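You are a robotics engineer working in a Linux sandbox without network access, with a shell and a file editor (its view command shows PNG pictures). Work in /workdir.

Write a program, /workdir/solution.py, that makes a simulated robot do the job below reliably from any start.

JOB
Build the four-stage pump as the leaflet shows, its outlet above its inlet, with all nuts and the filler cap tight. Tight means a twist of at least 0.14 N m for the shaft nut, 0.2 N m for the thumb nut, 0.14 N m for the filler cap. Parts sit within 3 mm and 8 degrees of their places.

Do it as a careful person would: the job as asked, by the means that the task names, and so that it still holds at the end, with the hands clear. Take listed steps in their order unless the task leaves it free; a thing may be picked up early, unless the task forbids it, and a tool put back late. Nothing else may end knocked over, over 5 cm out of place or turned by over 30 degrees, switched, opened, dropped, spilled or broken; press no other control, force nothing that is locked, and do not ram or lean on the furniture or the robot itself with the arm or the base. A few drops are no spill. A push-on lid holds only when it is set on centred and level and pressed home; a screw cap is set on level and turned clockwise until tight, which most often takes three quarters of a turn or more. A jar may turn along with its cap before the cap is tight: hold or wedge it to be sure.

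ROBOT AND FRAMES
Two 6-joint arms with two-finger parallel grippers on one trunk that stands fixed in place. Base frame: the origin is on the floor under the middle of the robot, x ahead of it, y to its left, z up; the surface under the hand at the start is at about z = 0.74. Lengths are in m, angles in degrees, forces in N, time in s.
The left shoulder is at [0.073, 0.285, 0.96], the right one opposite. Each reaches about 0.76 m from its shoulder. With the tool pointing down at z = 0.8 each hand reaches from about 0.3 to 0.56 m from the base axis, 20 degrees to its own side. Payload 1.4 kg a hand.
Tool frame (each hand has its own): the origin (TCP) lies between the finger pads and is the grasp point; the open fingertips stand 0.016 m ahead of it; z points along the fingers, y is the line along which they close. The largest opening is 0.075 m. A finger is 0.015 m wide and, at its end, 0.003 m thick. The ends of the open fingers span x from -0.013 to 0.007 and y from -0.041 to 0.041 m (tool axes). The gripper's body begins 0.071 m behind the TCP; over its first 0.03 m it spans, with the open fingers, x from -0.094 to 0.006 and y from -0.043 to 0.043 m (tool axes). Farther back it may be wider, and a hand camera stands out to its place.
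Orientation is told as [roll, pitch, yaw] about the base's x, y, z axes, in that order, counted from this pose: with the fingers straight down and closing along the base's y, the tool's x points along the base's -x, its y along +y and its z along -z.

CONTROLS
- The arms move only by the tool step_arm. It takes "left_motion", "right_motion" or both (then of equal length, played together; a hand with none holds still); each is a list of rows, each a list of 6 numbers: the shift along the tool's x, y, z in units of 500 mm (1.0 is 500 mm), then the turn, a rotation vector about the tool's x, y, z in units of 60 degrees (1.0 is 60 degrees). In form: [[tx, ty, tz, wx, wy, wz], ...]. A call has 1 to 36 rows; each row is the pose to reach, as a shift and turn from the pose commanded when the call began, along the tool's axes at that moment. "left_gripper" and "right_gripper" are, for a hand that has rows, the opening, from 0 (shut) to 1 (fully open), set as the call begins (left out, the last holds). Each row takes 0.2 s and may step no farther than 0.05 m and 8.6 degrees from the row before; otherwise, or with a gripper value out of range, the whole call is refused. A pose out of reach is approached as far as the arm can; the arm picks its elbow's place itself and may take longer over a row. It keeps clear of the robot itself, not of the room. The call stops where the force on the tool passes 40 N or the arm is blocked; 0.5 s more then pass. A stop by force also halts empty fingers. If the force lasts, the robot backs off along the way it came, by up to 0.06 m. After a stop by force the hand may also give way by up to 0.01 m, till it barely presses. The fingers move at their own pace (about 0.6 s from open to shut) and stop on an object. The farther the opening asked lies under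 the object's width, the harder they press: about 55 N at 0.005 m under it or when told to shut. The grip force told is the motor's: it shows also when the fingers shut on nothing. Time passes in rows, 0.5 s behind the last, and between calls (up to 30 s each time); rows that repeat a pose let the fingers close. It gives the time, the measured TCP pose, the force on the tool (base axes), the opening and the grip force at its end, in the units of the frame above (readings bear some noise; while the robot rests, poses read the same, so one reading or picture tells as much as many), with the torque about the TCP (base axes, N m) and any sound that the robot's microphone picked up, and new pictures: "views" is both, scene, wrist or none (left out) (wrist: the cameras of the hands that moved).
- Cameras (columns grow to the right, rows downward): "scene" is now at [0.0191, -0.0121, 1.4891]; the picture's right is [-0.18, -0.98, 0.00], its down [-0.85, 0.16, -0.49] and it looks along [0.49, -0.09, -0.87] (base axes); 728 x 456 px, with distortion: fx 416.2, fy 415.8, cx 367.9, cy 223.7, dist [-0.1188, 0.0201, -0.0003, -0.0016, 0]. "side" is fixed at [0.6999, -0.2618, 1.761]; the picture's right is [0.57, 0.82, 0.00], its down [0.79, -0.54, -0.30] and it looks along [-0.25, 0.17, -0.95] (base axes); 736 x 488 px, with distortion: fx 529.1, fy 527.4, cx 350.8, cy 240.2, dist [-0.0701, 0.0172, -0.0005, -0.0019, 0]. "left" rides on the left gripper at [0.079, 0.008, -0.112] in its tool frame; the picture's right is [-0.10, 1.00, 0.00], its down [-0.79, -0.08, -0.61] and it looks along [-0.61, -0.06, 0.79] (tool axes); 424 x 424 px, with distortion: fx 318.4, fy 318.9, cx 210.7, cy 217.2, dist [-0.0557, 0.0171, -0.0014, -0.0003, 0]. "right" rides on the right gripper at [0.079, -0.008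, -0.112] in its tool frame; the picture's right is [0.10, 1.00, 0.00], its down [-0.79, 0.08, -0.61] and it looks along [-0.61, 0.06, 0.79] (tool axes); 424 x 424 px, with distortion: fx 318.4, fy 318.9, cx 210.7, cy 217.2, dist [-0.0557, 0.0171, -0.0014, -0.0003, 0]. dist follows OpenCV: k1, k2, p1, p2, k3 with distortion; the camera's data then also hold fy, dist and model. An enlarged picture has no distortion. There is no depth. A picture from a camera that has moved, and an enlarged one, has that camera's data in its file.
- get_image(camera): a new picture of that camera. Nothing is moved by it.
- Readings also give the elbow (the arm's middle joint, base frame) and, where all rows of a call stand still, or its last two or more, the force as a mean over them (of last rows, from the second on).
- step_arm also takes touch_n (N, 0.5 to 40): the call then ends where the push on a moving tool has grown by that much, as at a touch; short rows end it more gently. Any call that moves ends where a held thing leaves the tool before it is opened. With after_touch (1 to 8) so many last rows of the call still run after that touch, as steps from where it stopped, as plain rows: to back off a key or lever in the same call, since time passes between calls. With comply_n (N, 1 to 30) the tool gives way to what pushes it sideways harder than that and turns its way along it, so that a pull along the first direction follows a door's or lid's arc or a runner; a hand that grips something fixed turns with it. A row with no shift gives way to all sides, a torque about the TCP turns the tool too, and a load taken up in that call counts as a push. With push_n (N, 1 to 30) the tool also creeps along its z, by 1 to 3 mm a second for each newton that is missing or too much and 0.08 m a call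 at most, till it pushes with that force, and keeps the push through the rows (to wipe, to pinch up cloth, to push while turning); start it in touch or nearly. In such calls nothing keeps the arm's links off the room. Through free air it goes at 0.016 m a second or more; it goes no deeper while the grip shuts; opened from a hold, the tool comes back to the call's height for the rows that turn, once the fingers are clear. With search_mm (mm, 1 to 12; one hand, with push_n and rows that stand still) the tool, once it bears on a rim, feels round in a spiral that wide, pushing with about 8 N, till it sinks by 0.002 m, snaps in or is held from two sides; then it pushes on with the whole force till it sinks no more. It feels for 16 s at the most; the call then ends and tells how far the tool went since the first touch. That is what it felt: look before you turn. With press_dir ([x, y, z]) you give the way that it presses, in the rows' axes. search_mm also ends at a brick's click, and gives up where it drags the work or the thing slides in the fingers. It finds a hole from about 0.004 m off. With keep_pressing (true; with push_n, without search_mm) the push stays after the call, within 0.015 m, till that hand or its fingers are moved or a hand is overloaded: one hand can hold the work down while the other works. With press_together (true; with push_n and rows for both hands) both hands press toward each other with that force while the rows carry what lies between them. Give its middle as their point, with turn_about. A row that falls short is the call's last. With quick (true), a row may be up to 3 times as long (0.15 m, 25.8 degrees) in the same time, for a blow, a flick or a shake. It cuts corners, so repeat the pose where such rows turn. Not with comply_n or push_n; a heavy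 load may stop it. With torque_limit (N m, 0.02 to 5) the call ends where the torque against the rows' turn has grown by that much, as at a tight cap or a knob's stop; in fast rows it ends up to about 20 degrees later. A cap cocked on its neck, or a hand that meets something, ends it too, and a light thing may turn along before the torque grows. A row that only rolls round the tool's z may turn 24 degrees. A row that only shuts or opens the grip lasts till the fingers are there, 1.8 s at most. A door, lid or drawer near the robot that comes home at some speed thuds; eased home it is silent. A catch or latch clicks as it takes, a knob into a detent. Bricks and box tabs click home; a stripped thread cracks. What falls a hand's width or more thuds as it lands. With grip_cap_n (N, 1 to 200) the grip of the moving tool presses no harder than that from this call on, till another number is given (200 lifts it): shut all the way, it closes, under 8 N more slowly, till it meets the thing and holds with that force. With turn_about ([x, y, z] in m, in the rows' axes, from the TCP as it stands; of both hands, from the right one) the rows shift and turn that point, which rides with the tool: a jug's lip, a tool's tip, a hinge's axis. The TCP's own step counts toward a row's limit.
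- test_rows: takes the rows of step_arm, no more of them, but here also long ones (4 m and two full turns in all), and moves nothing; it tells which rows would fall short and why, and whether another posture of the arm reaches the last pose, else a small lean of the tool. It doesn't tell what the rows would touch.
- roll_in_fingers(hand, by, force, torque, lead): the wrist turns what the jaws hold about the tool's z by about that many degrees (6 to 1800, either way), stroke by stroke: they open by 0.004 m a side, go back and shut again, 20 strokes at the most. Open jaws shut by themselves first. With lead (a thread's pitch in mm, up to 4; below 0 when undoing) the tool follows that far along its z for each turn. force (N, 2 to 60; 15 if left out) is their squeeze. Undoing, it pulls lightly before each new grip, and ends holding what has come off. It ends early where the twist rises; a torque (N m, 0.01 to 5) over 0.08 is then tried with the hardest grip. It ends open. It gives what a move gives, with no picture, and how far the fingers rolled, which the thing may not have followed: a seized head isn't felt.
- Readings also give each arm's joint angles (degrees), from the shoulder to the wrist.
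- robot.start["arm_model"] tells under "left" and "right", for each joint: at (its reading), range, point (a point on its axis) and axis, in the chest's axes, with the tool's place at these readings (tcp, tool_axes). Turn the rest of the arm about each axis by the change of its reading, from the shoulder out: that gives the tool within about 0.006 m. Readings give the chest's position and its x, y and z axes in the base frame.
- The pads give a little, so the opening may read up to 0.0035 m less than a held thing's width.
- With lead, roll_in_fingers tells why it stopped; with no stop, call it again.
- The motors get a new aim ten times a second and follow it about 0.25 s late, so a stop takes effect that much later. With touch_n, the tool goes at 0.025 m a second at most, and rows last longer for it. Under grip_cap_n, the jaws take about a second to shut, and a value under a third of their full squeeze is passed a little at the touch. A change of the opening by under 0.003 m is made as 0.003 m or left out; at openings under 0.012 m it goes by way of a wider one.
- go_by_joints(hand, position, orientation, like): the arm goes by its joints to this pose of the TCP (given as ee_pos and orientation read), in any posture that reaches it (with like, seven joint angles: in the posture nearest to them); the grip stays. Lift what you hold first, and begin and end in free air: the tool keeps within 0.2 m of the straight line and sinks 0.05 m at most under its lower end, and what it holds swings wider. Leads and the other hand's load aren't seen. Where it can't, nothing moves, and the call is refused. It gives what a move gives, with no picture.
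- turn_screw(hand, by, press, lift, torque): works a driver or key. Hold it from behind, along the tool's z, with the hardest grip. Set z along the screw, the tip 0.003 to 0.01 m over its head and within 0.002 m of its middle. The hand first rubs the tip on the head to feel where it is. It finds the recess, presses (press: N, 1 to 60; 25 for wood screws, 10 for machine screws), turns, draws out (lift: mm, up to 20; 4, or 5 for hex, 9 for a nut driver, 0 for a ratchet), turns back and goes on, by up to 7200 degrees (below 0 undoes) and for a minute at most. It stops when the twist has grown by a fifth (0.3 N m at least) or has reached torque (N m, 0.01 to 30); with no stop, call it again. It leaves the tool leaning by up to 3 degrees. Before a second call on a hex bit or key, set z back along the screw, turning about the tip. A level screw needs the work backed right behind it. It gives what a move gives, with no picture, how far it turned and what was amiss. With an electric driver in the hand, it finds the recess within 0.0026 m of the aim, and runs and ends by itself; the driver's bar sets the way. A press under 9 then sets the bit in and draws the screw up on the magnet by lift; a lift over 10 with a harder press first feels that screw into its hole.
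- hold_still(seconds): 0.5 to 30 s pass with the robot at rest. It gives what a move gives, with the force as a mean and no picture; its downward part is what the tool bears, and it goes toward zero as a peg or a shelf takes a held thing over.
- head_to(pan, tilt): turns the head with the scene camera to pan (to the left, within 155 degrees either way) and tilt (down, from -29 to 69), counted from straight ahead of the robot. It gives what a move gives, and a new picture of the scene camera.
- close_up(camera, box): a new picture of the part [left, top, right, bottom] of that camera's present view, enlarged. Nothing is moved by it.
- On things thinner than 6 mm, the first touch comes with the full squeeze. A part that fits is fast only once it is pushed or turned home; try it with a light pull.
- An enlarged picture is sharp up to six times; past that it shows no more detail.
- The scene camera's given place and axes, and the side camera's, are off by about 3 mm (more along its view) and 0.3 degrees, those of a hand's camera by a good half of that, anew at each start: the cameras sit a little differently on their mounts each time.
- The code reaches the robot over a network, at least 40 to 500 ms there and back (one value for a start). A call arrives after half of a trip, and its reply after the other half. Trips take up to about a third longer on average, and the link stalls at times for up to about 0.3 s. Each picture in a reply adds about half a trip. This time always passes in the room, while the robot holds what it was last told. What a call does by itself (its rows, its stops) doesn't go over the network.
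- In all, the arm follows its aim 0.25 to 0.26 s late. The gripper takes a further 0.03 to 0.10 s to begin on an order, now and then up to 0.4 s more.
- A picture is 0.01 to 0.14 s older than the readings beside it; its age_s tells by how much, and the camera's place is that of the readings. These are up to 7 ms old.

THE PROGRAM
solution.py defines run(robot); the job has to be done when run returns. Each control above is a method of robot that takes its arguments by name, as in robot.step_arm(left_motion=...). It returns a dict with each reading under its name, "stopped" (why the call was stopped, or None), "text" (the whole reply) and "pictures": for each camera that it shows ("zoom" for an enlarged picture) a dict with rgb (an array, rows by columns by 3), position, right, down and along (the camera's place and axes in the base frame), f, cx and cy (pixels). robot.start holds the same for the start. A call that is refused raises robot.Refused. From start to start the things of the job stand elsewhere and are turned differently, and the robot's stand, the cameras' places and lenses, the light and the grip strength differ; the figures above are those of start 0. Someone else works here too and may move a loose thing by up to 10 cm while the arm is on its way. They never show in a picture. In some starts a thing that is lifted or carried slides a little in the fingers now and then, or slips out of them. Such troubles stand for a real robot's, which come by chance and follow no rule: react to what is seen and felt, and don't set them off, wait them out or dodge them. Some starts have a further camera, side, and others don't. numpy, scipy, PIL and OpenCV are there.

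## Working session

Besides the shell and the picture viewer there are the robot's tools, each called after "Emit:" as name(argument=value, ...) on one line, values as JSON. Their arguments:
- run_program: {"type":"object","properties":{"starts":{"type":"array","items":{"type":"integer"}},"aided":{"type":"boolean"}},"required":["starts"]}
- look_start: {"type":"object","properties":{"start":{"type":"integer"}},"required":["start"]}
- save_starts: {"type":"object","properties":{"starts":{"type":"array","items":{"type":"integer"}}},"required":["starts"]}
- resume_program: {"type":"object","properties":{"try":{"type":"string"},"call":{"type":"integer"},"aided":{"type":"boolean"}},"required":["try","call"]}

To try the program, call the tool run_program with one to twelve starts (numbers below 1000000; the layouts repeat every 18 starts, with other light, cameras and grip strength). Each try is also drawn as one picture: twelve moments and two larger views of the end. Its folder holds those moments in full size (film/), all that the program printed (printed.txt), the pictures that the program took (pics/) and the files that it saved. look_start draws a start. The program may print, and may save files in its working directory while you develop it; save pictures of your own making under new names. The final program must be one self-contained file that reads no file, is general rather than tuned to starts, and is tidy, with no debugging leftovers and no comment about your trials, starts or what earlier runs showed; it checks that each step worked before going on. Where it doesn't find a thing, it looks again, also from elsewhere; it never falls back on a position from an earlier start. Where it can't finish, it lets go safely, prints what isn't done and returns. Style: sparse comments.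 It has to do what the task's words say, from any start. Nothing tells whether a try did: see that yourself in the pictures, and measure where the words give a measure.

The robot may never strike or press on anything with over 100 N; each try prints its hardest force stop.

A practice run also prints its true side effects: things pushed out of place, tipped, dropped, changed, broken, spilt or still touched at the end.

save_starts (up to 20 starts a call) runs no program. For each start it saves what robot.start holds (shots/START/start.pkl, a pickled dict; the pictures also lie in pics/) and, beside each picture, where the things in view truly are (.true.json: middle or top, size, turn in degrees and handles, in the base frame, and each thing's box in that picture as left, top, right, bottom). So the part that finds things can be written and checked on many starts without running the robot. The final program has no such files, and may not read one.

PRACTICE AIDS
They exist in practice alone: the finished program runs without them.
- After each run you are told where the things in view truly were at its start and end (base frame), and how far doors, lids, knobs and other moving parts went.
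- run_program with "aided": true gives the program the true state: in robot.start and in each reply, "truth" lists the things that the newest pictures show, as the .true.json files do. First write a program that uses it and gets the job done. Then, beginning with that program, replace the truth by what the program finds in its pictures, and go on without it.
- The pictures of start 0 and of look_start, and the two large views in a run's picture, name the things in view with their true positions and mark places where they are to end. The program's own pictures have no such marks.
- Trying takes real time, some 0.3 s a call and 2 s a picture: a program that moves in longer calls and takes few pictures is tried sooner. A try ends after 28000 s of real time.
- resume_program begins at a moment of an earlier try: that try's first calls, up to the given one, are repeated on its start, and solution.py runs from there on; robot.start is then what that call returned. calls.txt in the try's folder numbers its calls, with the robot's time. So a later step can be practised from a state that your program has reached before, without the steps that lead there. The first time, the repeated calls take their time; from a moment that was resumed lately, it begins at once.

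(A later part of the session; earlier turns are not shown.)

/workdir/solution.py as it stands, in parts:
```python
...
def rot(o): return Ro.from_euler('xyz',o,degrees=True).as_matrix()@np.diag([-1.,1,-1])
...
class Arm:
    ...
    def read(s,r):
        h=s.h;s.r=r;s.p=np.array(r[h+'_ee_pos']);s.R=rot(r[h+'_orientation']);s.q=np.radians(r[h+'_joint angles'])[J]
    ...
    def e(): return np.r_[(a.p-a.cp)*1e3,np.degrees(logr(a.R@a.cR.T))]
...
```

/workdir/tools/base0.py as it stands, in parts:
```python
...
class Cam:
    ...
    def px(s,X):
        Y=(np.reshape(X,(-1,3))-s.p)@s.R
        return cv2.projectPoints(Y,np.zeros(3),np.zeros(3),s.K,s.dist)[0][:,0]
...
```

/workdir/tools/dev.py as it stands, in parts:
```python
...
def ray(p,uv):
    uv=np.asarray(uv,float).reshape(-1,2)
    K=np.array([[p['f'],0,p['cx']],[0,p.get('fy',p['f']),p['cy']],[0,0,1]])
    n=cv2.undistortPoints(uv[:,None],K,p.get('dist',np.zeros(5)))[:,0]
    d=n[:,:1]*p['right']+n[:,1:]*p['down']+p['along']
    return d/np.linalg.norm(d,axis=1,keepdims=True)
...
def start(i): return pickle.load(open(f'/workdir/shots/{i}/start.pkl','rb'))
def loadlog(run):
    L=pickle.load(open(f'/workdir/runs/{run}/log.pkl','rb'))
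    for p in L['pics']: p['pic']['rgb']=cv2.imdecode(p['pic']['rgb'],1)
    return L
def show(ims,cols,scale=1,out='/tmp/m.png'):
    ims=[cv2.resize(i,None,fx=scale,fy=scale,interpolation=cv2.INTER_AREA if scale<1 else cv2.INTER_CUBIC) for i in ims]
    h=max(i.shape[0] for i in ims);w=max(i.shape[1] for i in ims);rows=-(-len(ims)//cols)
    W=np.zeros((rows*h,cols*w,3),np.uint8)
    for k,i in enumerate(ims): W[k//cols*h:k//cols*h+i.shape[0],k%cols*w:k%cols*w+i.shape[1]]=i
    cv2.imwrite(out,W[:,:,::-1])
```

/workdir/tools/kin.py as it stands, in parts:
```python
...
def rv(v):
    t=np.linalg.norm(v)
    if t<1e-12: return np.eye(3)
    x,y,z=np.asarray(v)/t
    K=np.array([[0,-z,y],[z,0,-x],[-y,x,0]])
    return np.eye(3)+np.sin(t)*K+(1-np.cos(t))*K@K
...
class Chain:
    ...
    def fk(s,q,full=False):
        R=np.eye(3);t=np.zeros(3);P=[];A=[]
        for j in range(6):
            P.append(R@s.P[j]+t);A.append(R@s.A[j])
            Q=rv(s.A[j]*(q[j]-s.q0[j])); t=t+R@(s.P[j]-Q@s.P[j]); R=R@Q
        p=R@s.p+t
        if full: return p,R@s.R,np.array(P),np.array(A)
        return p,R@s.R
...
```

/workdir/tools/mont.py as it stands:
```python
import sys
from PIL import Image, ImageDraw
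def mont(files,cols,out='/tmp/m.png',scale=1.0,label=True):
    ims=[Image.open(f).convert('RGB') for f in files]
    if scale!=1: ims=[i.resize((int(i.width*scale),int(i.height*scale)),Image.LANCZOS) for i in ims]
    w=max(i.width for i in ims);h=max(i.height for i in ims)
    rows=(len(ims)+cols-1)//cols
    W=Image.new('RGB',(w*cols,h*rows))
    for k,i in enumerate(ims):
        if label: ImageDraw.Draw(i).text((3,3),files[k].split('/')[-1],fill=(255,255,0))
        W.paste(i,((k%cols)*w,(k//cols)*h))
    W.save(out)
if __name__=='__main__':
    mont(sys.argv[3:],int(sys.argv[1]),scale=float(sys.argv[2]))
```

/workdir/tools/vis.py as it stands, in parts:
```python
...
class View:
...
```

View /tmp/m1.png

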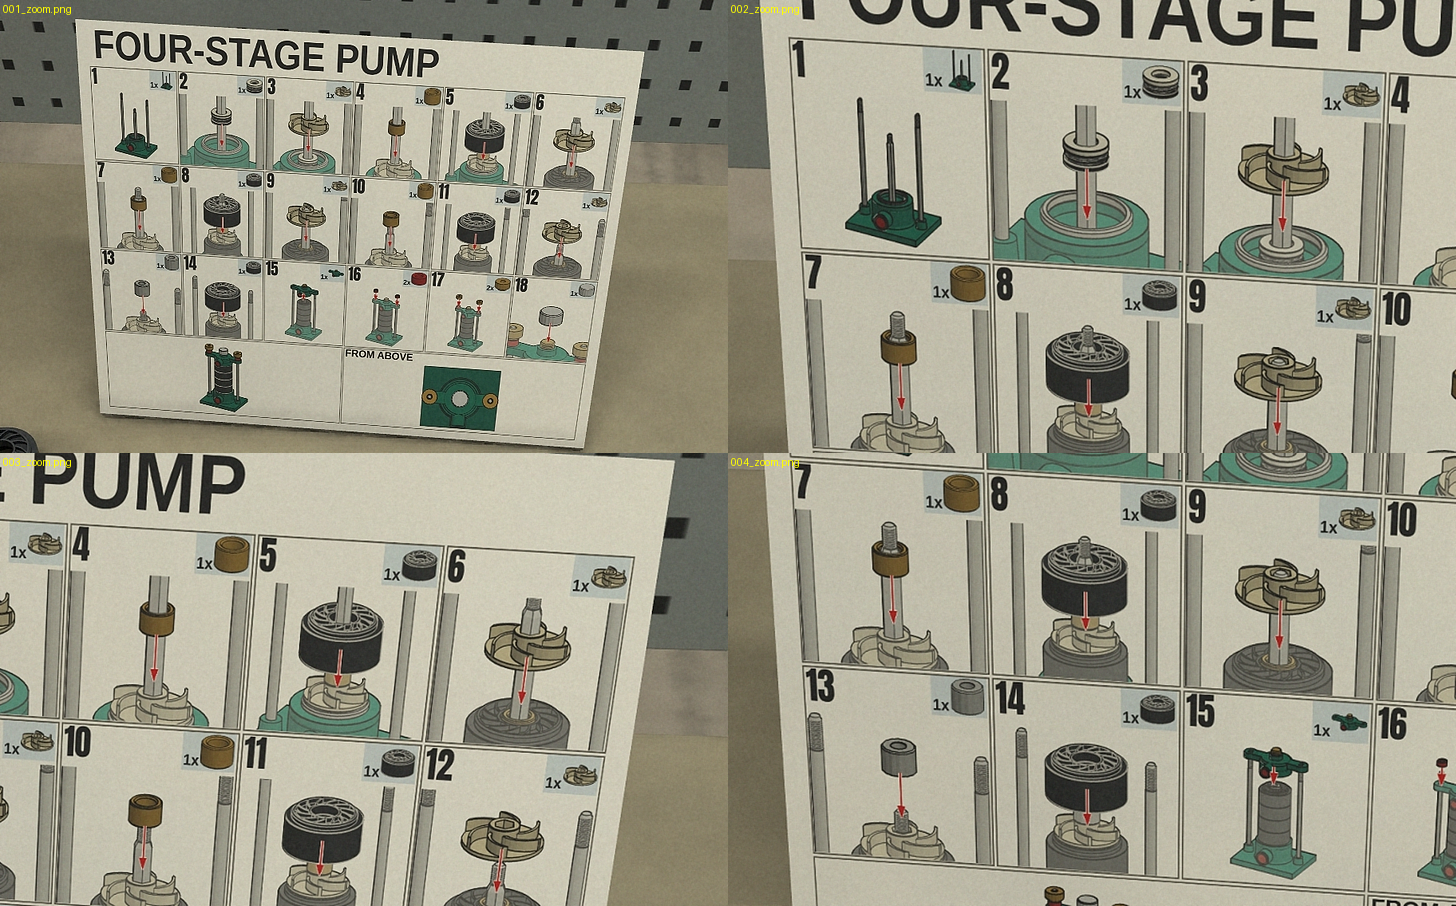

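View /tmp/m2.png

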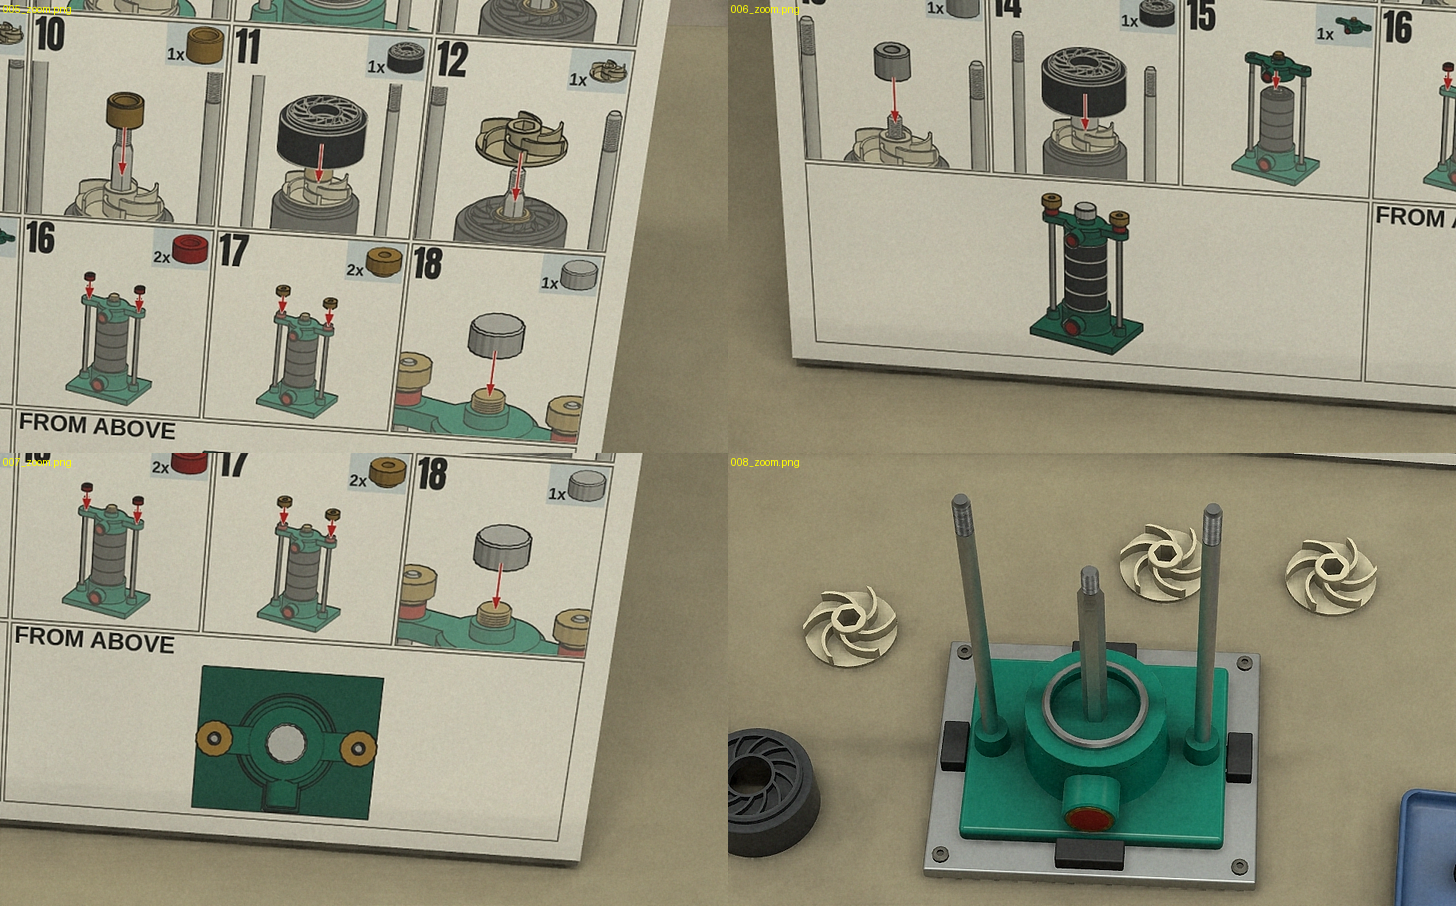

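View /tmp/m.png

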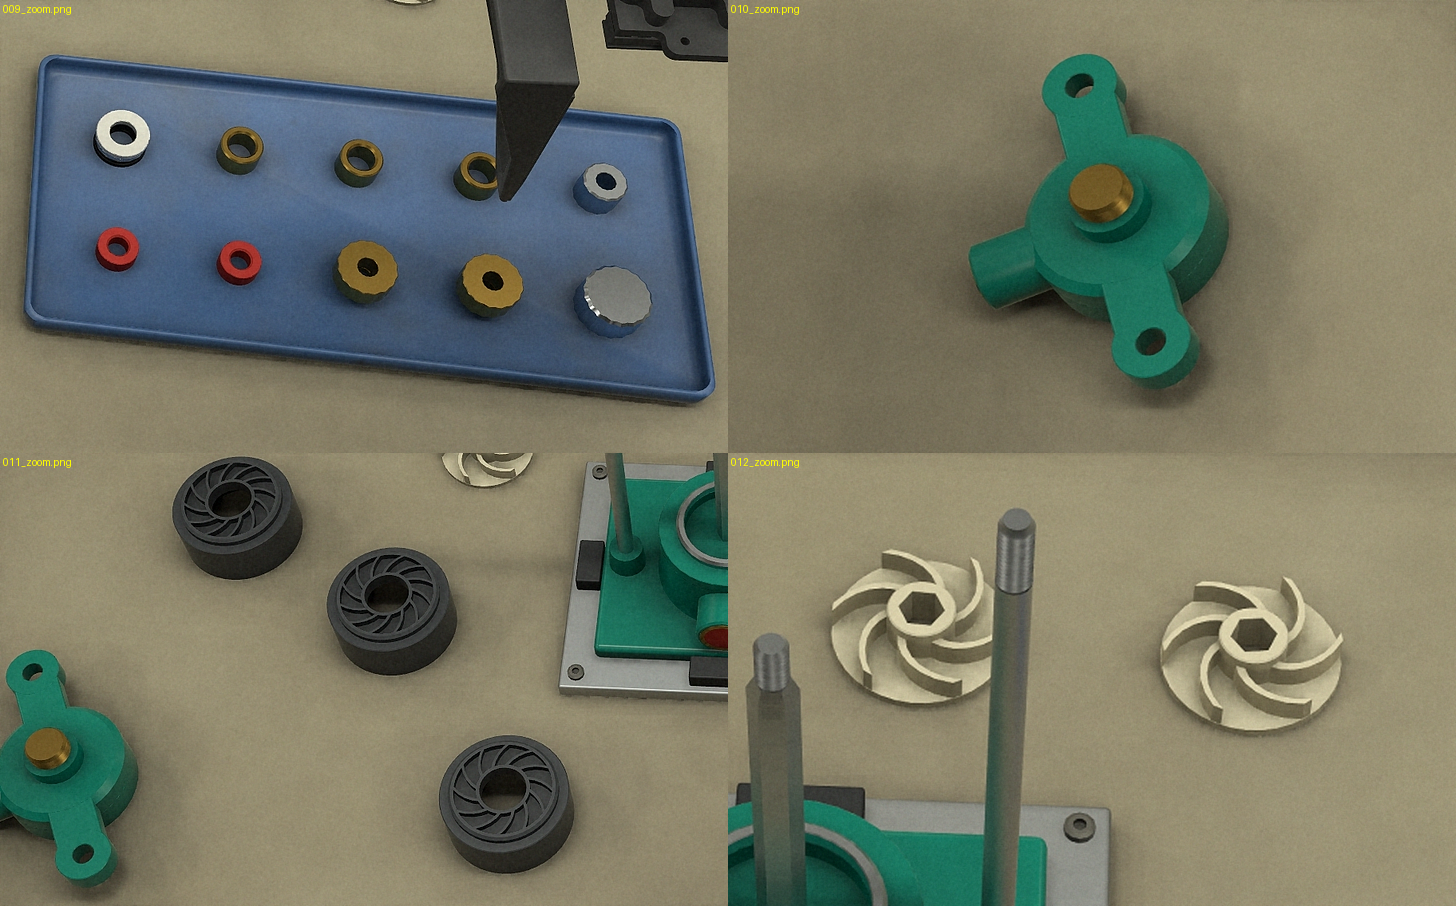

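```bash
cd /workdir/tools; cat errfit.py; python3 -c "
from dev import *; from kin import *
for i in (0,7):
  s=start(i); print(s['chest position'],s['chest axes']); print([k for k in s])
  for h in ('left','right'):
    c=Chain(s,h); print(np.degrees(c.lim).T); p,R,P,A=c.fk(np.radians([0,0,90,90,90,0]),True); print(np.c_[P,A]); print(p); print(R)
"
```

```text
import sys; sys.path.insert(0,'/workdir/tools')
from dev import *; from kin import *; from vis import *
from scipy.optimize import least_squares
def load(run,h):
    L=loadlog(run); F=pickle.load(open(f'/workdir/runs/{run}_fit.pkl','rb'))
    ch=Chain(L['start'],h); O=[o for o in F['out'] if L['pics'][o['k']]['tag']==h]; P=[L['pics'][o['k']] for o in O]; V=[View(p['pic']) for p in P]
    tc=np.array([p['R'].T@(v.p-p['p']) for p,v in zip(P,V)]).mean(0); Rc=Ro.from_matrix([p['R'].T@v.R for p,v in zip(P,V)]).mean().as_matrix()
    ik=lambda p,R,q: ch.ik(p-R@Rc.T@tc,R@Rc.T,q)
    qm=np.array([ik(v.p,v.R,p['q']) for p,v in zip(P,V)]); qc=np.array([ch.ik(p['cp'],p['cR'],p['q']) for p in P])
    return ch,tc,Rc,qm,qc,O,F['t0']
def grav(ch,q):
    p,R,P,A=ch.fk(q,True)
    M=[(1,(P[1]+P[2])/2,1.2),(2,(P[2]+P[3])/2,1.0),(3,(P[3]+P[4])/2,.45),(4,P[5],.4),(5,P[5]+R[:,2]*.05,.7)]
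    return np.array([sum(A[j]@np.cross(c-P[j],-UP*9.81*m) for k,c,m in M if k>=j) for j in range(6)])
def solve(data,terms,verbose=True):
    ch,tc,Rc,qm,qc,O,t0=data
    G=np.array([grav(ch,q) for q in qm]); dq=np.vstack([np.zeros(6),np.diff(qm,axis=0)])
    bl=np.zeros_like(qm); s=np.zeros(6)
    for i in range(len(qm)): s=np.clip(s+dq[i]/np.radians(.3),-1,1); bl[i]=s
    feats=dict(off=(np.ones_like(qm),.05),grav=(G,.01),gain=(qm-qm.mean(0),.02),back=(bl,.01),sg=(np.tanh(G/.1),.01),s1=(np.sin(qm),.02),c1=(np.cos(qm),.02),s2=(np.sin(2*qm),.02),c2=(np.cos(2*qm),.02),fr=(qc-qm,1.))
    sig=[];sl={}
    for t in terms:
        s=dict(base_t=[.005]*3,base_r=[.03]*3,tool_t=[.003]*3,tool_r=[.05]*3,scale=[.01],tilt=[.02]*18,len=[.003]*18).get(t) or [feats[t][1]]*6
        sl[t]=slice(len(sig),len(sig)+len(s)); sig+=s
    sig=np.array(sig); import copy
    def res(z,raw=False):
        z=z*sig; g=lambda t,n=3:z[sl[t]] if t in sl else np.zeros(n)
        q=qm+sum(feats[t][0]*z[sl[t]] for t in terms if t in feats); r=[]
        c=copy.copy(ch); c.A=unit(ch.A+g('tilt',18).reshape(6,3)); c.P=ch.P+g('len',18).reshape(6,3)
        for qi,o in zip(q,O):
            p,R=c.fk(qi); R=R@rv(g('tool_r')); p=p+R@(tc+g('tool_t')); R=R@Rc
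            Q=rv(g('base_r')); p=ch.P[1]+Q@(p-ch.P[1])+g('base_t'); R=Q@R
            cp=t0+(o['cp']-t0)*(1+g('scale',1))
            e=np.r_[(R.T@(t0-p)-o['cR'].T@(t0-cp))*1e3,np.degrees(logr(R.T@o['cR']))]
            r.append(e if raw else e/[.4,.4,.6,.15,.15,.1])
        return np.array(r) if raw else np.r_[np.ravel(r),z/sig]
    z=np.zeros(len(sig))
    for it in range(4):
        r=res(z); Jm=np.array([(res(z+1e-4*e)-r)/1e-4 for e in np.eye(len(z))]).T
        dz=np.zeros(len(z))
        for k in range(1 if it==0 else 4):
            w=1/np.sqrt(1+((r+Jm@dz)/2)**2) if it else np.ones(len(r)); dz=-np.linalg.solve((Jm*w[:,None]).T@Jm,Jm.T@(w*r))
        z=z+dz
    class o: x=z; cost=(4*(np.sqrt(1+(res(z)/2)**2)-1)).sum()
    print(' '.join(terms).ljust(50),'%.0f'%o.cost,res(o.x,True).std(0).round(2))
    if verbose:
        for t in terms:
            if t not in('tilt','len'): print('     ',t,((o.x*sig)[sl[t]]*(1e3 if t[-2:]=='_t' or t=='scale' else 57.3)).round(2))
    return res(o.x,True)
if __name__=='__main__':
  for run,h in (('006_start6','left'),('006_start17','right')):
    d=load(run,h); b=['off','base_t','tool_t']; print(run,h)
    for ex in ([],['base_r'],['tool_r'],['grav'],['tool_r','grav'],['tool_r','grav','base_r'],['tool_r','grav','base_r','back'],['tool_r','grav','base_r','gain'],['tool_r','grav','base_r','s1','c1'],['tool_r','grav','base_r','tilt'],['tool_r','grav','base_r','sg']):
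        solve(d,b+ex,False)
[-0.0, -0.0002, 0.9602] [[1.0, 0.0, 0.0], [0.0, 1.0, 0.0], [0.0, 0.0, 1.0]]
['stopped', 'text', 'clock', 'left_ee_pos', 'left_orientation', 'left_ft_force', 'left_ft_torque', 'left_width', 'left_gripper_force', 'left_joint angles', 'left_elbow', 'right_ee_pos', 'right_orientation', 'right_ft_force', 'right_ft_torque', 'right_width', 'right_gripper_force', 'right_joint angles', 'right_elbow', 'chest position', 'chest axes', 'head pan, tilt', 'pictures', 'arm_model']
[[-148.  -88.    2.  -88.    2. -118.]
 [ 173.  118.  175.   88.  178.  118.]]
[[ 0.06    0.2998  0.9193  0.      0.     -1.    ]
 [ 0.08    0.2998  0.9602  0.      1.      0.    ]
 [ 0.08    0.2998  1.2242  0.      1.     -0.    ]
 [ 0.325   0.2998  1.2841  0.      1.      0.    ]
 [ 0.3645  0.2999  1.2102  1.     -0.     -0.0001]
 [ 0.3251  0.2998  1.1748  0.0001  0.0001  1.    ]]
[0.281  0.2998 1.0438]
[[-1.     -0.     -0.0001]
 [-0.      1.     -0.0001]
 [ 0.0001 -0.0001 -1.    ]]
[[-148.  -88.    2.  -88.    2. -118.]
 [ 173.  118.  175.   88.  178.  118.]]
[[ 0.06   -0.3002  0.9193  0.      0.      1.    ]
 [ 0.08   -0.3001  0.9602  0.      1.      0.    ]
 [ 0.08   -0.3002  1.2242  0.      1.      0.    ]
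 [ 0.325  -0.3002  1.2842  0.      1.     -0.    ]
 [ 0.3645 -0.3002  1.2102 -1.      0.     -0.    ]
 [ 0.325  -0.3002  1.1749  0.0001  0.     -1.    ]]
[ 0.281  -0.3002  1.0439]
[[-1.     -0.      0.0001]
 [-0.      1.      0.    ]
 [-0.0001  0.     -1.    ]]
[-0.0, 0.0, 0.9598] [[1.0, -0.0002, 0.0], [0.0002, 1.0, 0.0], [0.0, 0.0, 1.0]]
['stopped', 'text', 'clock', 'left_ee_pos', 'left_orientation', 'left_ft_force', 'left_ft_torque', 'left_width', 'left_gripper_force', 'left_joint angles', 'left_elbow', 'right_ee_pos', 'right_orientation', 'right_ft_force', 'right_ft_torque', 'right_width', 'right_gripper_force', 'right_joint angles', 'right_elbow', 'chest position', 'chest axes', 'head pan, tilt', 'pictures', 'arm_model']
[[-148.  -88.    2.  -88.    2. -118.]
 [ 173.  118.  175.   88.  178.  118.]]
[[ 0.0601  0.3     0.9189  0.      0.     -1.    ]
 [ 0.08    0.2999  0.9598  0.0002  1.      0.    ]
 [ 0.0801  0.3     1.2238  0.0002  1.     -0.    ]
 [ 0.325   0.2999  1.2838  0.0002  1.     -0.    ]
 [ 0.3645  0.2999  1.2099  1.     -0.0001 -0.    ]
 [ 0.3251  0.2999  1.1745 -0.0001 -0.      1.    ]]
[0.281  0.2999 1.0435]
[[-1.      0.0002  0.    ]
 [ 0.0002  1.      0.    ]
 [-0.      0.     -1.    ]]
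[[-148.  -88.    2.  -88.    2. -118.]
 [ 173.  118.  175.   88.  178.  118.]]
[[ 0.0599 -0.3     0.9189  0.      0.      1.    ]
 [ 0.08   -0.3     0.9598  0.0003  1.      0.    ]
 [ 0.08   -0.3     1.2238  0.0003  1.     -0.    ]
 [ 0.325  -0.3     1.2837  0.0003  1.     -0.    ]
 [ 0.3644 -0.3001  1.2098 -1.      0.0003  0.0001]
 [ 0.3249 -0.3001  1.1744 -0.0001  0.     -1.    ]]
[ 0.2809 -0.3     1.0434]
[[-1.      0.0003 -0.0001]
 [ 0.0003  1.      0.    ]
 [ 0.0001  0.     -1.    ]]
```

```bash
cd /workdir; cat solution.py | tail -40; ls runs/007_start6; mkdir -p src dev; cat > src/a_geometry.py <<'EOF'
"""Builds the four-stage pump with two arms, guided by the head and hand cameras."""
import cv2
import numpy as np
from scipy.spatial.transform import Rotation

UP = np.array([0.0, 0.0, 1.0])
FLIP = np.diag([-1.0, 1.0, -1.0])
EYE = np.eye(3)
DEG = np.pi / 180


class Trouble(Exception):
    """A step did not work out."""


def unit(v):
    return v / np.linalg.norm(v, axis=-1, keepdims=True)


def wrap(a, period=360.0):
    return (a + period / 2) % period - period / 2


def rotation(vector):
    return Rotation.from_rotvec(vector).as_matrix()


def rotvec(R):
    return Rotation.from_matrix(R).as_rotvec()


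def about(axis, angle):
    """Rotations by angles in radians about the x (0), y (1) or z (2) axis."""
    R = np.zeros(np.shape(angle) + (3, 3))
    i, j = (axis + 1) % 3, (axis + 2) % 3
    R[..., axis, axis] = 1
    R[..., i, i] = R[..., j, j] = np.cos(angle)
    R[..., j, i] = np.sin(angle)
    R[..., i, j] = -np.sin(angle)
    return R


def apply(R, v):
    return (R @ np.asarray(v, float)[..., None])[..., 0]


def leaning(heading, lean):
    """Tool axes with a level closing line and the fingers leaning toward the heading."""
    return about(2, np.multiply(heading, DEG)) @ about(1, np.multiply(lean, -DEG)) @ FLIP


def toward(heading):
    return about(2, np.multiply(heading, DEG))[..., 0]


def bearing(v):
    return np.arctan2(v[..., 1], v[..., 0]) / DEG


def skew(v):
    return np.array([[0, -v[2], v[1]], [v[2], 0, -v[0]], [-v[1], v[0], 0]])


class Linkage:
    """Closed-form kinematics of one arm; all six angles are zero with the tool straight down."""

    SHOULDER, UPPER, FORE, WRIST = 0.02, 0.264, (0.245, 0.06), 0.0739
    HAND = np.array([0.044, 0.0, 0.1663])

    def __init__(self, start, hand):
        model = start["arm_model"][hand]
        points = np.array(model["point"]) @ np.array(start["chest axes"]) + start["chest position"]
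        self.base = np.array([points[0, 0], points[0, 1], points[1, 2]])
        side = 1 if hand == "left" else -1
        ranges = np.array(model["range"], float)[[0, 1, 3, 4, 5, 6]] - np.c_[[0, 0, 90, 90, 90, 0]]
        self.limits = np.sort(ranges * np.c_[[-side, 1, 1, 1, side, side]], axis=1) * DEG

    def joints(self, q):
        """Places of the elbow, the forearm's end and the wrist, and the hand's turn."""
        swing = about(2, q[..., 0])
        pitch = np.cumsum(q[..., 1:4], axis=-1)
        upper, fore, wrist = (swing @ about(1, pitch[..., k]) for k in range(3))
        elbow = self.base + swing[..., 0] * self.SHOULDER + upper[..., 2] * self.UPPER
        end = elbow + fore[..., 0] * self.FORE[0] + fore[..., 2] * self.FORE[1]
        return elbow, end, end - wrist[..., 2] * self.WRIST, wrist @ about(0, q[..., 4]) @ about(2, q[..., 5])

    def forward(self, q):
        _, _, wrist, turn = self.joints(q)
        return wrist - turn @ self.HAND, turn @ FLIP

    def inverse(self, p, R):
        """Joint angles; not a number where the pose is beyond the arm's length."""
        turn = R @ FLIP
        w = p + turn @ self.HAND - self.base
        swing = np.arctan2(w[..., 1], w[..., 0])
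        M = about(2, -swing) @ turn
        pitch = np.arctan2(M[..., 0, 2], M[..., 2, 2])
        x = np.hypot(w[..., 0], w[..., 1]) - self.SHOULDER + self.WRIST * np.sin(pitch)
        z = w[..., 2] + self.WRIST * np.cos(pitch)
        fore = np.hypot(*self.FORE)
        cosine = (x * x + z * z - self.UPPER ** 2 - fore ** 2) / (2 * self.UPPER * fore)
        bend = np.arccos(np.where(np.abs(cosine) < 1, cosine, np.nan))
        shoulder = np.arctan2(x, z) - np.arctan2(fore * np.sin(bend), self.UPPER + fore * np.cos(bend))
        elbow = bend - np.arctan2(*self.FORE)
        return np.stack([swing, shoulder, elbow, pitch - shoulder - elbow,
                         -np.arcsin(M[..., 1, 2]), np.arctan2(M[..., 1, 0], M[..., 1, 1])], axis=-1)

    def margin(self, q):
        """Degrees left to the nearest joint limit."""
        room = np.minimum(q - self.limits[:, 0], self.limits[:, 1] - q).min(axis=-1) / DEG
        return np.nan_to_num(room, nan=-90.0)
EOF
cat > /tmp/t.py <<'EOF'
import sys; sys.path.insert(0,'/workdir/tools')
from dev import *; from kin import rot
exec(open('/workdir/src/a_geometry.py').read())
for run in ('006_start6','006_start17'):
  L=loadlog(run)
  for h in ('left','right'):
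    k=Linkage(L['start'],h); G=[l for l in L['LOG'] if l['h']==h]
    q=np.array([k.inverse(np.array(l['r'][h+'_ee_pos']),rot(l['r'][h+'_orientation'])) for l in G]); qc=np.array([k.inverse(l['cp'],l['cR']) for l in G])
    print(q[5]/DEG,G[5]['r'][h+'_joint angles'], k.forward(q[5])[0],G[5]['r'][h+'_ee_pos'])
    d=np.diff(qc,axis=0)/DEG; e=(qc-q)[1:]/DEG
    for j in range(6):
        up=d[:,j]>4; dn=d[:,j]<-4
        print(j,'up %.2f %.2f'%(np.median(e[up,j]),e[up,j].std()),'dn %.2f %.2f'%(np.median(e[dn,j]),e[dn,j].std()))
EOF
python3 /tmp/t.py
```

```text
    hsv=cv2.cvtColor(c.rgb,cv2.COLOR_RGB2HSV)
    m=((hsv[...,0]>65)&(hsv[...,0]<95)&(hsv[...,1]>90)&(hsv[...,2]>30)).astype(np.uint8)
    m=cv2.morphologyEx(m,cv2.MORPH_CLOSE,np.ones((5,5)))
    n,l,st,ce=cv2.connectedComponentsWithStats(m)
    k=1+np.argmax(st[1:,4]); b=c.onz(ce[k],0.762)[0]
    return c,b
def zoom(robot,cam,name,X,half):
    u=cam.px(X)[0]; H,W=cam.rgb.shape[:2]; hy=half*H/W
    u=np.clip(u,[half,hy],[W-half,H-hy])
    r=robot.close_up(camera=name,box=[float(v) for v in (u[0]-half,u[1]-hy,u[0]+half,u[1]+hy)])
    return r['pictures']['zoom']
def run(robot):
    np.set_printoptions(precision=1,suppress=True,linewidth=200)
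    a=Arm(robot,'left'); R=lean_rot(-25,35); p=np.array([0.48,0.2,1.0])
    a.sync([0.35,0.3,1.0],R)
    def e(): return np.r_[(a.p-a.cp)*1e3,np.degrees(logr(a.R@a.cR.T))]
    for tgt,st in ((p,.04),(p+[0,0,-.1],.04),(p+[0,0,-.05],.01),(p+[0,0.05,-.1],.02)):
        a.go(tgt,R,step=st); o=[e()[:3]]
        for k in (.5,.5,1,3): a.read(robot.hold_still(seconds=k)); o.append(e()[:3])
        print('settle',*o)
    for ax in range(3):
        o=[]
        for s in [1]*5+[-1]*7:
            a.go(a.cp+np.eye(3)[ax]*s*.001,R); o.append(e()[:3])
        print('ax',ax,*o)
    rng=np.random.default_rng(0)
    for t in range(6):
        tgt=a.p+rng.normal(0,.004,3); o=[]
        for k in range(6):
            a.go(a.cp+(tgt-a.p),R); o.append((a.p-tgt)*1e3)
        print('servo',*o)
    o=[]
    for k in range(8):
        a.go(a.cp+[0,0,-.008],R,step=.003); o.append(np.r_[e()[:3],a.r['left_ft_force']])
    print('down',*o)
    r=a.go(a.cp+[0,0,.03],R,g=0.3); print(r['text'])
    for t in range(6):
        tgt=a.cp+rng.normal(0,.004,3); d=a.cR.T@(tgt-a.cp)/.5
        rows=[list(d+np.array([0,1,1])*s*.002/.5)+[0,0,0] for s in (1.5,-1.2,.9,-.6,.3,0)]
        a.read(robot.step_arm(left_motion=rows)); a.cp=tgt; print('dither',e())
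calls.txt
film
film.png
pics
printed.txt
solution.py
[-19.6693  17.6851  34.2013 -88.3102 -18.3284 -14.8478] [19.7, 17.7, 0.0, 124.2, 1.8, 71.6, -14.9] [0.4264 0.1248 0.8414] [0.4264, 0.1248, 0.8414]
0 up 0.14 0.27 dn -0.17 0.17
1 up 0.35 0.25 dn -0.06 0.37
2 up 0.07 0.32 dn -0.50 0.57
3 up 0.33 0.45 dn -0.07 0.42
4 up 0.22 0.18 dn -0.25 0.18
5 up 0.22 0.20 dn -0.21 0.35
[ 57.503   10.0962  33.4285 -85.2098 -33.7096 -25.9413] [57.6, 10.0, 0.0, 123.5, 4.9, 123.8, 26.0] [ 0.3411 -0.0003  0.9021] [0.3411, -0.0003, 0.9021]
0 up 0.18 0.12 dn -0.07 0.19
1 up 0.43 0.29 dn -0.24 0.35
2 up 0.10 0.34 dn -0.37 0.47
3 up 0.32 0.28 dn -0.09 0.32
4 up 0.17 0.20 dn -0.26 0.15
5 up 0.11 0.23 dn -0.22 0.20
[  1.8087   0.7346  25.3531 -49.9688 -23.7559 -30.526 ] [-1.8, 0.8, 0.0, 115.2, 40.1, 66.2, -30.5] [0.3918 0.2639 0.94  ] [0.3918, 0.2639, 0.94]
0 up 0.12 0.25 dn -0.14 0.15
1 up 0.35 0.19 dn -0.18 0.36
2 up 0.00 0.34 dn -0.55 0.19
3 up 0.18 0.25 dn -0.00 0.50
4 up 0.26 0.16 dn -0.18 0.18
5 up 0.16 0.14 dn -0.24 0.27
[ 58.0487  25.6144   0.2199 -50.152  -37.4046 -41.1397] [58.0, 25.6, 0.0, 90.2, 39.9, 127.5, 41.2] [0.3605 0.0343 0.9281] [0.3605, 0.0343, 0.9281]
0 up 0.04 0.12 dn -0.05 0.16
1 up 0.29 0.33 dn -0.32 0.23
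2 up -0.06 0.38 dn -0.30 0.57
3 up 0.37 0.33 dn 0.18 0.28
4 up 0.24 0.17 dn -0.20 0.16
5 up 0.19 0.13 dn -0.18 0.20
```

```bash
cd /workdir; python3 tools/mont.py 2 1.6 /tmp/left.png /tmp/right.png
```

```text
(no output)
```

View /tmp/m.png

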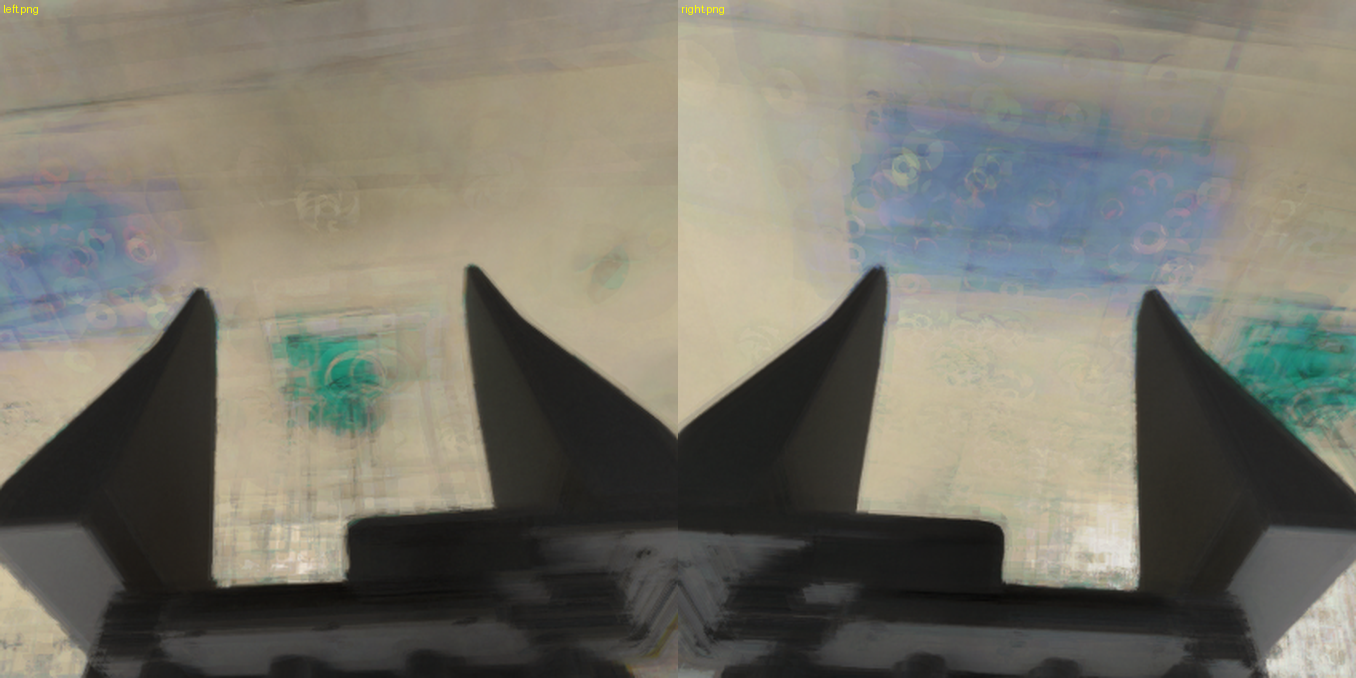

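```bash
cd /workdir; cat > /tmp/t.py <<'EOF'
import sys; sys.path.insert(0,'/workdir/tools')
from dev import *; from kin import rot, rv; from vis import *
M={'left':((0.0791,0.0075,-0.1119),(-28.457,-31.384,91.749)),'right':((0.0789,-0.0076,-0.1127),(-30.579,-27.739,81.087))}
for h in M:
    im=cv2.imread(f'/tmp/{h}.png')[:,:,::-1]; R=rv(np.radians(M[h][1]))
    v=View(dict(position=M[h][0],right=R[:,0],down=R[:,1],along=R[:,2],f=318.4,fy=318.9,cx=210.7,cy=217.2,rgb=im))
    g=cv2.resize(im.mean(2).astype(np.float32),None,fx=4,fy=4,interpolation=cv2.INTER_CUBIC)
    for row in (168,172,176,182,186,190,195,200,210,220,230,245,260,280,300,315):
        r=g[int(row*4+1.5)]<100; e=(np.flatnonzero(np.diff(r.astype(int)))+.5+.5)/4-.5
        o=[]
        for u in e:
            d=v.ray([u,row]); X=v.p+d*(0.006-v.p[0])/d[0]; s=np.sign(X[1]); Y=v.p+d*(s*0.0375-v.p[1])/d[1]
            o.append('%5.1f: y%.1f z%.1f | x%.1f z%.1f'%(u,X[1]*1e3,X[2]*1e3,Y[0]*1e3,Y[2]*1e3))
        print(row,'   '.join(o))
EOF
python3 /tmp/t.py
```

```text
168 291.0: y36.5 z14.3 | x3.4 z18.8   300.0: y40.3 z13.6 | x12.3 z2.9
172 291.0: y35.8 z10.9 | x1.6 z18.3   303.2: y40.9 z10.0 | x13.5 z-2.5
176 290.8: y35.0 z7.5 | x-0.5 z18.2   306.8: y41.6 z6.5 | x14.8 z-7.7
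182 121.0: y-41.4 z14.8 | x11.9 z4.6   127.5: y-38.3 z14.3 | x7.2 z12.2   290.2: y33.9 z2.8 | x-4.0 z18.5   311.8: y42.5 z1.4 | x16.4 z-14.6
186 117.8: y-42.2 z11.4 | x12.9 z-0.2   130.2: y-36.2 z10.5 | x3.8 z14.1   290.2: y33.3 z-0.2 | x-5.9 z17.9   315.2: y43.1 z-1.8 | x17.4 z-19.0
190 115.0: y-42.7 z8.2 | x13.5 z-4.2   132.5: y-34.5 z6.9 | x0.7 z15.6   290.5: y32.8 z-3.2 | x-7.5 z16.9   318.8: y43.7 z-4.8 | x18.5 z-23.1
195 111.2: y-43.4 z4.3 | x14.5 z-9.2   134.2: y-32.8 z2.7 | x-2.4 z15.9   291.0: y32.3 z-6.7 | x-9.2 z15.2   323.0: y44.3 z-8.5 | x19.5 z-27.7
200 107.8: y-44.0 z0.5 | x15.2 z-13.7   135.0: y-31.8 z-1.2 | x-4.7 z15.0   291.2: y31.7 z-10.1 | x-11.3 z14.0   328.2: y45.3 z-12.0 | x21.1 z-32.7
210 100.5: y-45.2 z-6.5 | x16.7 z-21.9   135.0: y-30.4 z-8.5 | x-7.8 z11.0   183.0: y-10.6 z-11.1 | x-102.5 z138.6   184.5: y-10.0 z-11.2 | x-108.8 z147.0   185.5: y-9.6 z-11.2 | x-113.2 z152.9   186.8: y-9.1 z-11.3 | x-118.9 z160.7   292.2: y30.9 z-16.5 | x-14.8 z10.6   341.8: y48.2 z-18.8 | x25.2 z-43.3
220  91.0: y-47.3 z-12.9 | x19.1 z-30.6   134.5: y-29.3 z-15.1 | x-10.3 z6.5   194.0: y-6.0 z-18.0 | x-165.3 z202.1   195.8: y-5.3 z-18.1 | x-178.0 z218.1   200.0: y-3.7 z-18.3 | x-215.1 z264.9   202.5: y-2.7 z-18.4 | x-242.2 z299.1   293.2: y30.0 z-22.4 | x-18.3 z7.3   355.2: y50.8 z-25.0 | x28.5 z-51.7
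230  80.0: y-49.8 z-18.8 | x21.7 z-38.8   135.0: y-27.9 z-21.3 | x-13.8 z3.2   201.0: y-3.2 z-24.2 | x-229.4 z258.5   203.8: y-2.2 z-24.3 | x-261.3 z296.2   207.8: y-0.7 z-24.4 | x-321.2 z367.0   217.5: y2.8 z-24.8 | x544.1 z-665.7   221.8: y4.3 z-25.0 | x764.5 z-926.6   223.5: y4.9 z-25.1 | x930.1 z-1122.6   294.8: y29.4 z-27.9 | x-20.9 z3.0   369.2: y53.4 z-30.7 | x31.3 z-58.8
245  64.2: y-53.0 z-26.8 | x24.7 z-48.6   134.5: y-26.5 z-29.6 | x-17.7 z-3.0   203.8: y-2.0 z-32.2 | x-266.2 z264.7   204.2: y-1.9 z-32.2 | x-272.5 z271.5   208.0: y-0.6 z-32.3 | x-328.3 z331.6   211.8: y0.7 z-32.5 | x401.7 z-462.5   218.0: y2.8 z-32.7 | x547.8 z-619.8   221.0: y3.8 z-32.8 | x677.2 z-759.2   222.0: y4.2 z-32.8 | x737.8 z-824.4   225.0: y5.2 z-32.9 | x1024.2 z-1132.8   296.8: y28.5 z-35.4 | x-25.2 z-2.7   389.5: y56.6 z-38.3 | x34.5 z-67.0
260  47.8: y-56.2 z-34.1 | x27.4 z-56.9   134.8: y-25.0 z-37.1 | x-22.2 z-8.2   194.2: y-5.0 z-39.0 | x-184.1 z150.7   196.0: y-4.4 z-39.0 | x-196.7 z163.1   202.0: y-2.5 z-39.2 | x-250.8 z216.1   203.0: y-2.1 z-39.2 | x-261.9 z227.0   211.8: y0.7 z-39.5 | x400.9 z-430.5   216.2: y2.1 z-39.7 | x487.7 z-515.7   217.2: y2.5 z-39.7 | x513.7 z-541.2   221.2: y3.7 z-39.8 | x661.5 z-686.3   221.5: y3.8 z-39.8 | x674.1 z-698.7   229.2: y6.3 z-40.1 | x1882.0 z-1883.8   230.8: y6.8 z-40.1 | x3041.1 z-3021.2   232.2: y7.2 z-40.1 | x8355.5 z-8235.9   299.0: y27.8 z-42.1 | x-29.0 z-8.8   408.8: y59.3 z-45.1 | x36.7 z-73.2
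280  25.2: y-60.1 z-42.7 | x30.4 z-65.8   134.2: y-23.5 z-45.8 | x-27.2 z-15.8   302.8: y27.1 z-50.1 | x-32.6 z-17.5
300   3.8: y-63.3 z-50.4 | x32.6 z-72.8   133.5: y-22.2 z-53.5 | x-31.7 z-23.3   306.2: y26.5 z-57.1 | x-36.3 z-25.4
315 133.2: y-21.3 z-58.6 | x-35.3 z-28.5   308.2: y25.9 z-61.9 | x-40.1 z-30.3
168 120.0: y-40.9 z12.4 | x13.5 z-0.5   128.5: y-37.3 z13.0 | x5.5 z13.8
172 116.0: y-41.8 z8.7 | x15.2 z-6.6   129.5: y-36.2 z9.6 | x2.7 z15.2
176 113.0: y-42.3 z5.2 | x16.0 z-11.0   130.5: y-35.1 z6.4 | x-0.3 z16.7
182 108.0: y-43.1 z0.2 | x17.5 z-17.6   130.2: y-34.3 z1.6 | x-2.8 z15.4   292.8: y37.5 z13.1 | x6.0 z13.1   300.2: y41.1 z13.6 | x11.4 z4.2
186 105.0: y-43.5 z-2.9 | x18.2 z-21.3   130.0: y-33.8 z-1.4 | x-4.3 z14.3   290.5: y35.7 z9.3 | x2.9 z14.5   303.0: y41.6 z10.3 | x12.1 z-0.1
190 101.5: y-44.1 z-6.0 | x19.2 z-25.3   129.8: y-33.3 z-4.4 | x-5.9 z13.3   289.2: y34.4 z5.8 | x0.6 z14.6   306.5: y42.5 z7.1 | x13.3 z-4.9
195  97.2: y-44.7 z-9.7 | x20.2 z-29.8   129.0: y-32.9 z-7.9 | x-7.3 z11.2   287.5: y32.8 z1.7 | x-2.5 z15.0   309.8: y43.0 z3.1 | x13.9 z-9.4
200  92.2: y-45.6 z-13.2 | x21.6 z-34.5   129.2: y-32.1 z-11.3 | x-10.0 z11.0   286.5: y31.6 z-2.3 | x-5.0 z14.3   313.2: y43.6 z-0.6 | x14.7 z-13.9
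210  79.0: y-48.4 z-19.9 | x25.5 z-44.7   127.2: y-31.6 z-17.7 | x-12.0 z5.8   286.2: y30.1 z-9.6 | x-8.3 z10.7   321.2: y45.1 z-7.6 | x16.5 z-22.8   391.8: y77.2 z-3.3 | x40.1 z-54.5   408.2: y85.1 z-2.3 | x43.4 z-59.0
220  66.0: y-50.8 z-26.1 | x28.5 z-52.8   126.2: y-30.7 z-23.6 | x-15.4 z2.6   286.0: y28.7 z-16.2 | x-11.6 z7.1   329.8: y46.8 z-14.0 | x18.4 z-30.8   379.0: y68.1 z-11.3 | x35.5 z-52.3   407.5: y81.0 z-9.8 | x41.8 z-60.3   408.2: y81.3 z-9.7 | x41.9 z-60.4   419.2: y86.4 z-9.1 | x43.9 z-63.0
230  52.8: y-53.2 z-31.7 | x31.1 z-59.6   125.0: y-30.0 z-29.0 | x-18.4 z-1.1   285.8: y27.5 z-22.3 | x-14.8 z3.5   342.2: y49.9 z-19.7 | x21.7 z-39.8   353.5: y54.5 z-19.2 | x26.0 z-44.8   361.5: y57.9 z-18.8 | x28.7 z-48.0   361.8: y58.0 z-18.8 | x28.8 z-48.1   373.0: y62.7 z-18.3 | x32.1 z-52.1   375.0: y63.5 z-18.2 | x32.7 z-52.7   408.0: y77.7 z-16.5 | x40.4 z-61.8   410.5: y78.8 z-16.4 | x40.9 z-62.4   411.2: y79.1 z-16.3 | x41.0 z-62.6   412.5: y79.7 z-16.3 | x41.2 z-62.9   417.8: y82.0 z-16.0 | x42.2 z-64.0
245  32.2: y-56.5 z-39.4 | x34.3 z-67.9   122.5: y-29.2 z-36.5 | x-21.8 z-7.4   285.5: y25.8 z-30.7 | x-19.5 z-1.9   378.8: y61.2 z-26.9 | x31.1 z-56.5   382.8: y62.8 z-26.8 | x32.2 z-57.7   389.5: y65.5 z-26.5 | x33.9 z-59.5   404.8: y71.7 z-25.8 | x37.4 z-63.3
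260  12.0: y-59.4 z-46.2 | x36.8 z-74.3   120.0: y-28.6 z-43.2 | x-25.1 z-13.5   286.0: y24.6 z-38.1 | x-23.3 z-8.1   378.5: y57.7 z-34.9 | x28.6 z-59.0   381.5: y58.8 z-34.8 | x29.4 z-59.8   382.5: y59.2 z-34.7 | x29.7 z-60.1   397.0: y64.7 z-34.2 | x33.4 z-63.7   397.2: y64.8 z-34.2 | x33.5 z-63.8
280 116.8: y-27.7 z-51.1 | x-29.5 z-21.2   286.5: y23.1 z-46.8 | x-28.3 z-15.8   394.5: y59.3 z-43.7 | x29.7 z-66.2
300 113.2: y-27.0 z-58.1 | x-33.3 z-28.7   287.0: y21.7 z-54.4 | x-33.1 z-23.2   415.5: y62.3 z-51.4 | x31.8 z-73.1
315 111.5: y-26.4 z-62.8 | x-37.3 z-33.2   287.2: y20.8 z-59.6 | x-36.8 z-28.4
```

```bash
cd /workdir; cat > /tmp/t.py <<'EOF'
import sys; sys.path.insert(0,'/workdir/tools')
from dev import *; from kin import rot, rv; from vis import *
ims=[]
for run in ('006_start6','006_start17'):
  L=loadlog(run)
  for p in L['pics']:
    if p['tag']=='grip':
        v=View(p['pic']); im=(255*(v.rgb/255.)**.6).astype(np.uint8).copy()
        side=abs(p['R'][:,1]@v.R[:,2])>.7
        for a in np.arange(-.1,.101,.02):
            for z in np.arange(-.18,.021,.02):
                X=np.array([a,0,z]) if side else np.array([0,a,z])
                u=v.px(p['p']+p['R']@X); cv2.circle(im,tuple(u.astype(int)),3 if abs(a)<1e-6 or abs(z)<1e-6 else 1,(255,255,0),-1)
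        ims.append(im)
show(ims,2)
EOF
python3 /tmp/t.py
```

```text
(no output)
```

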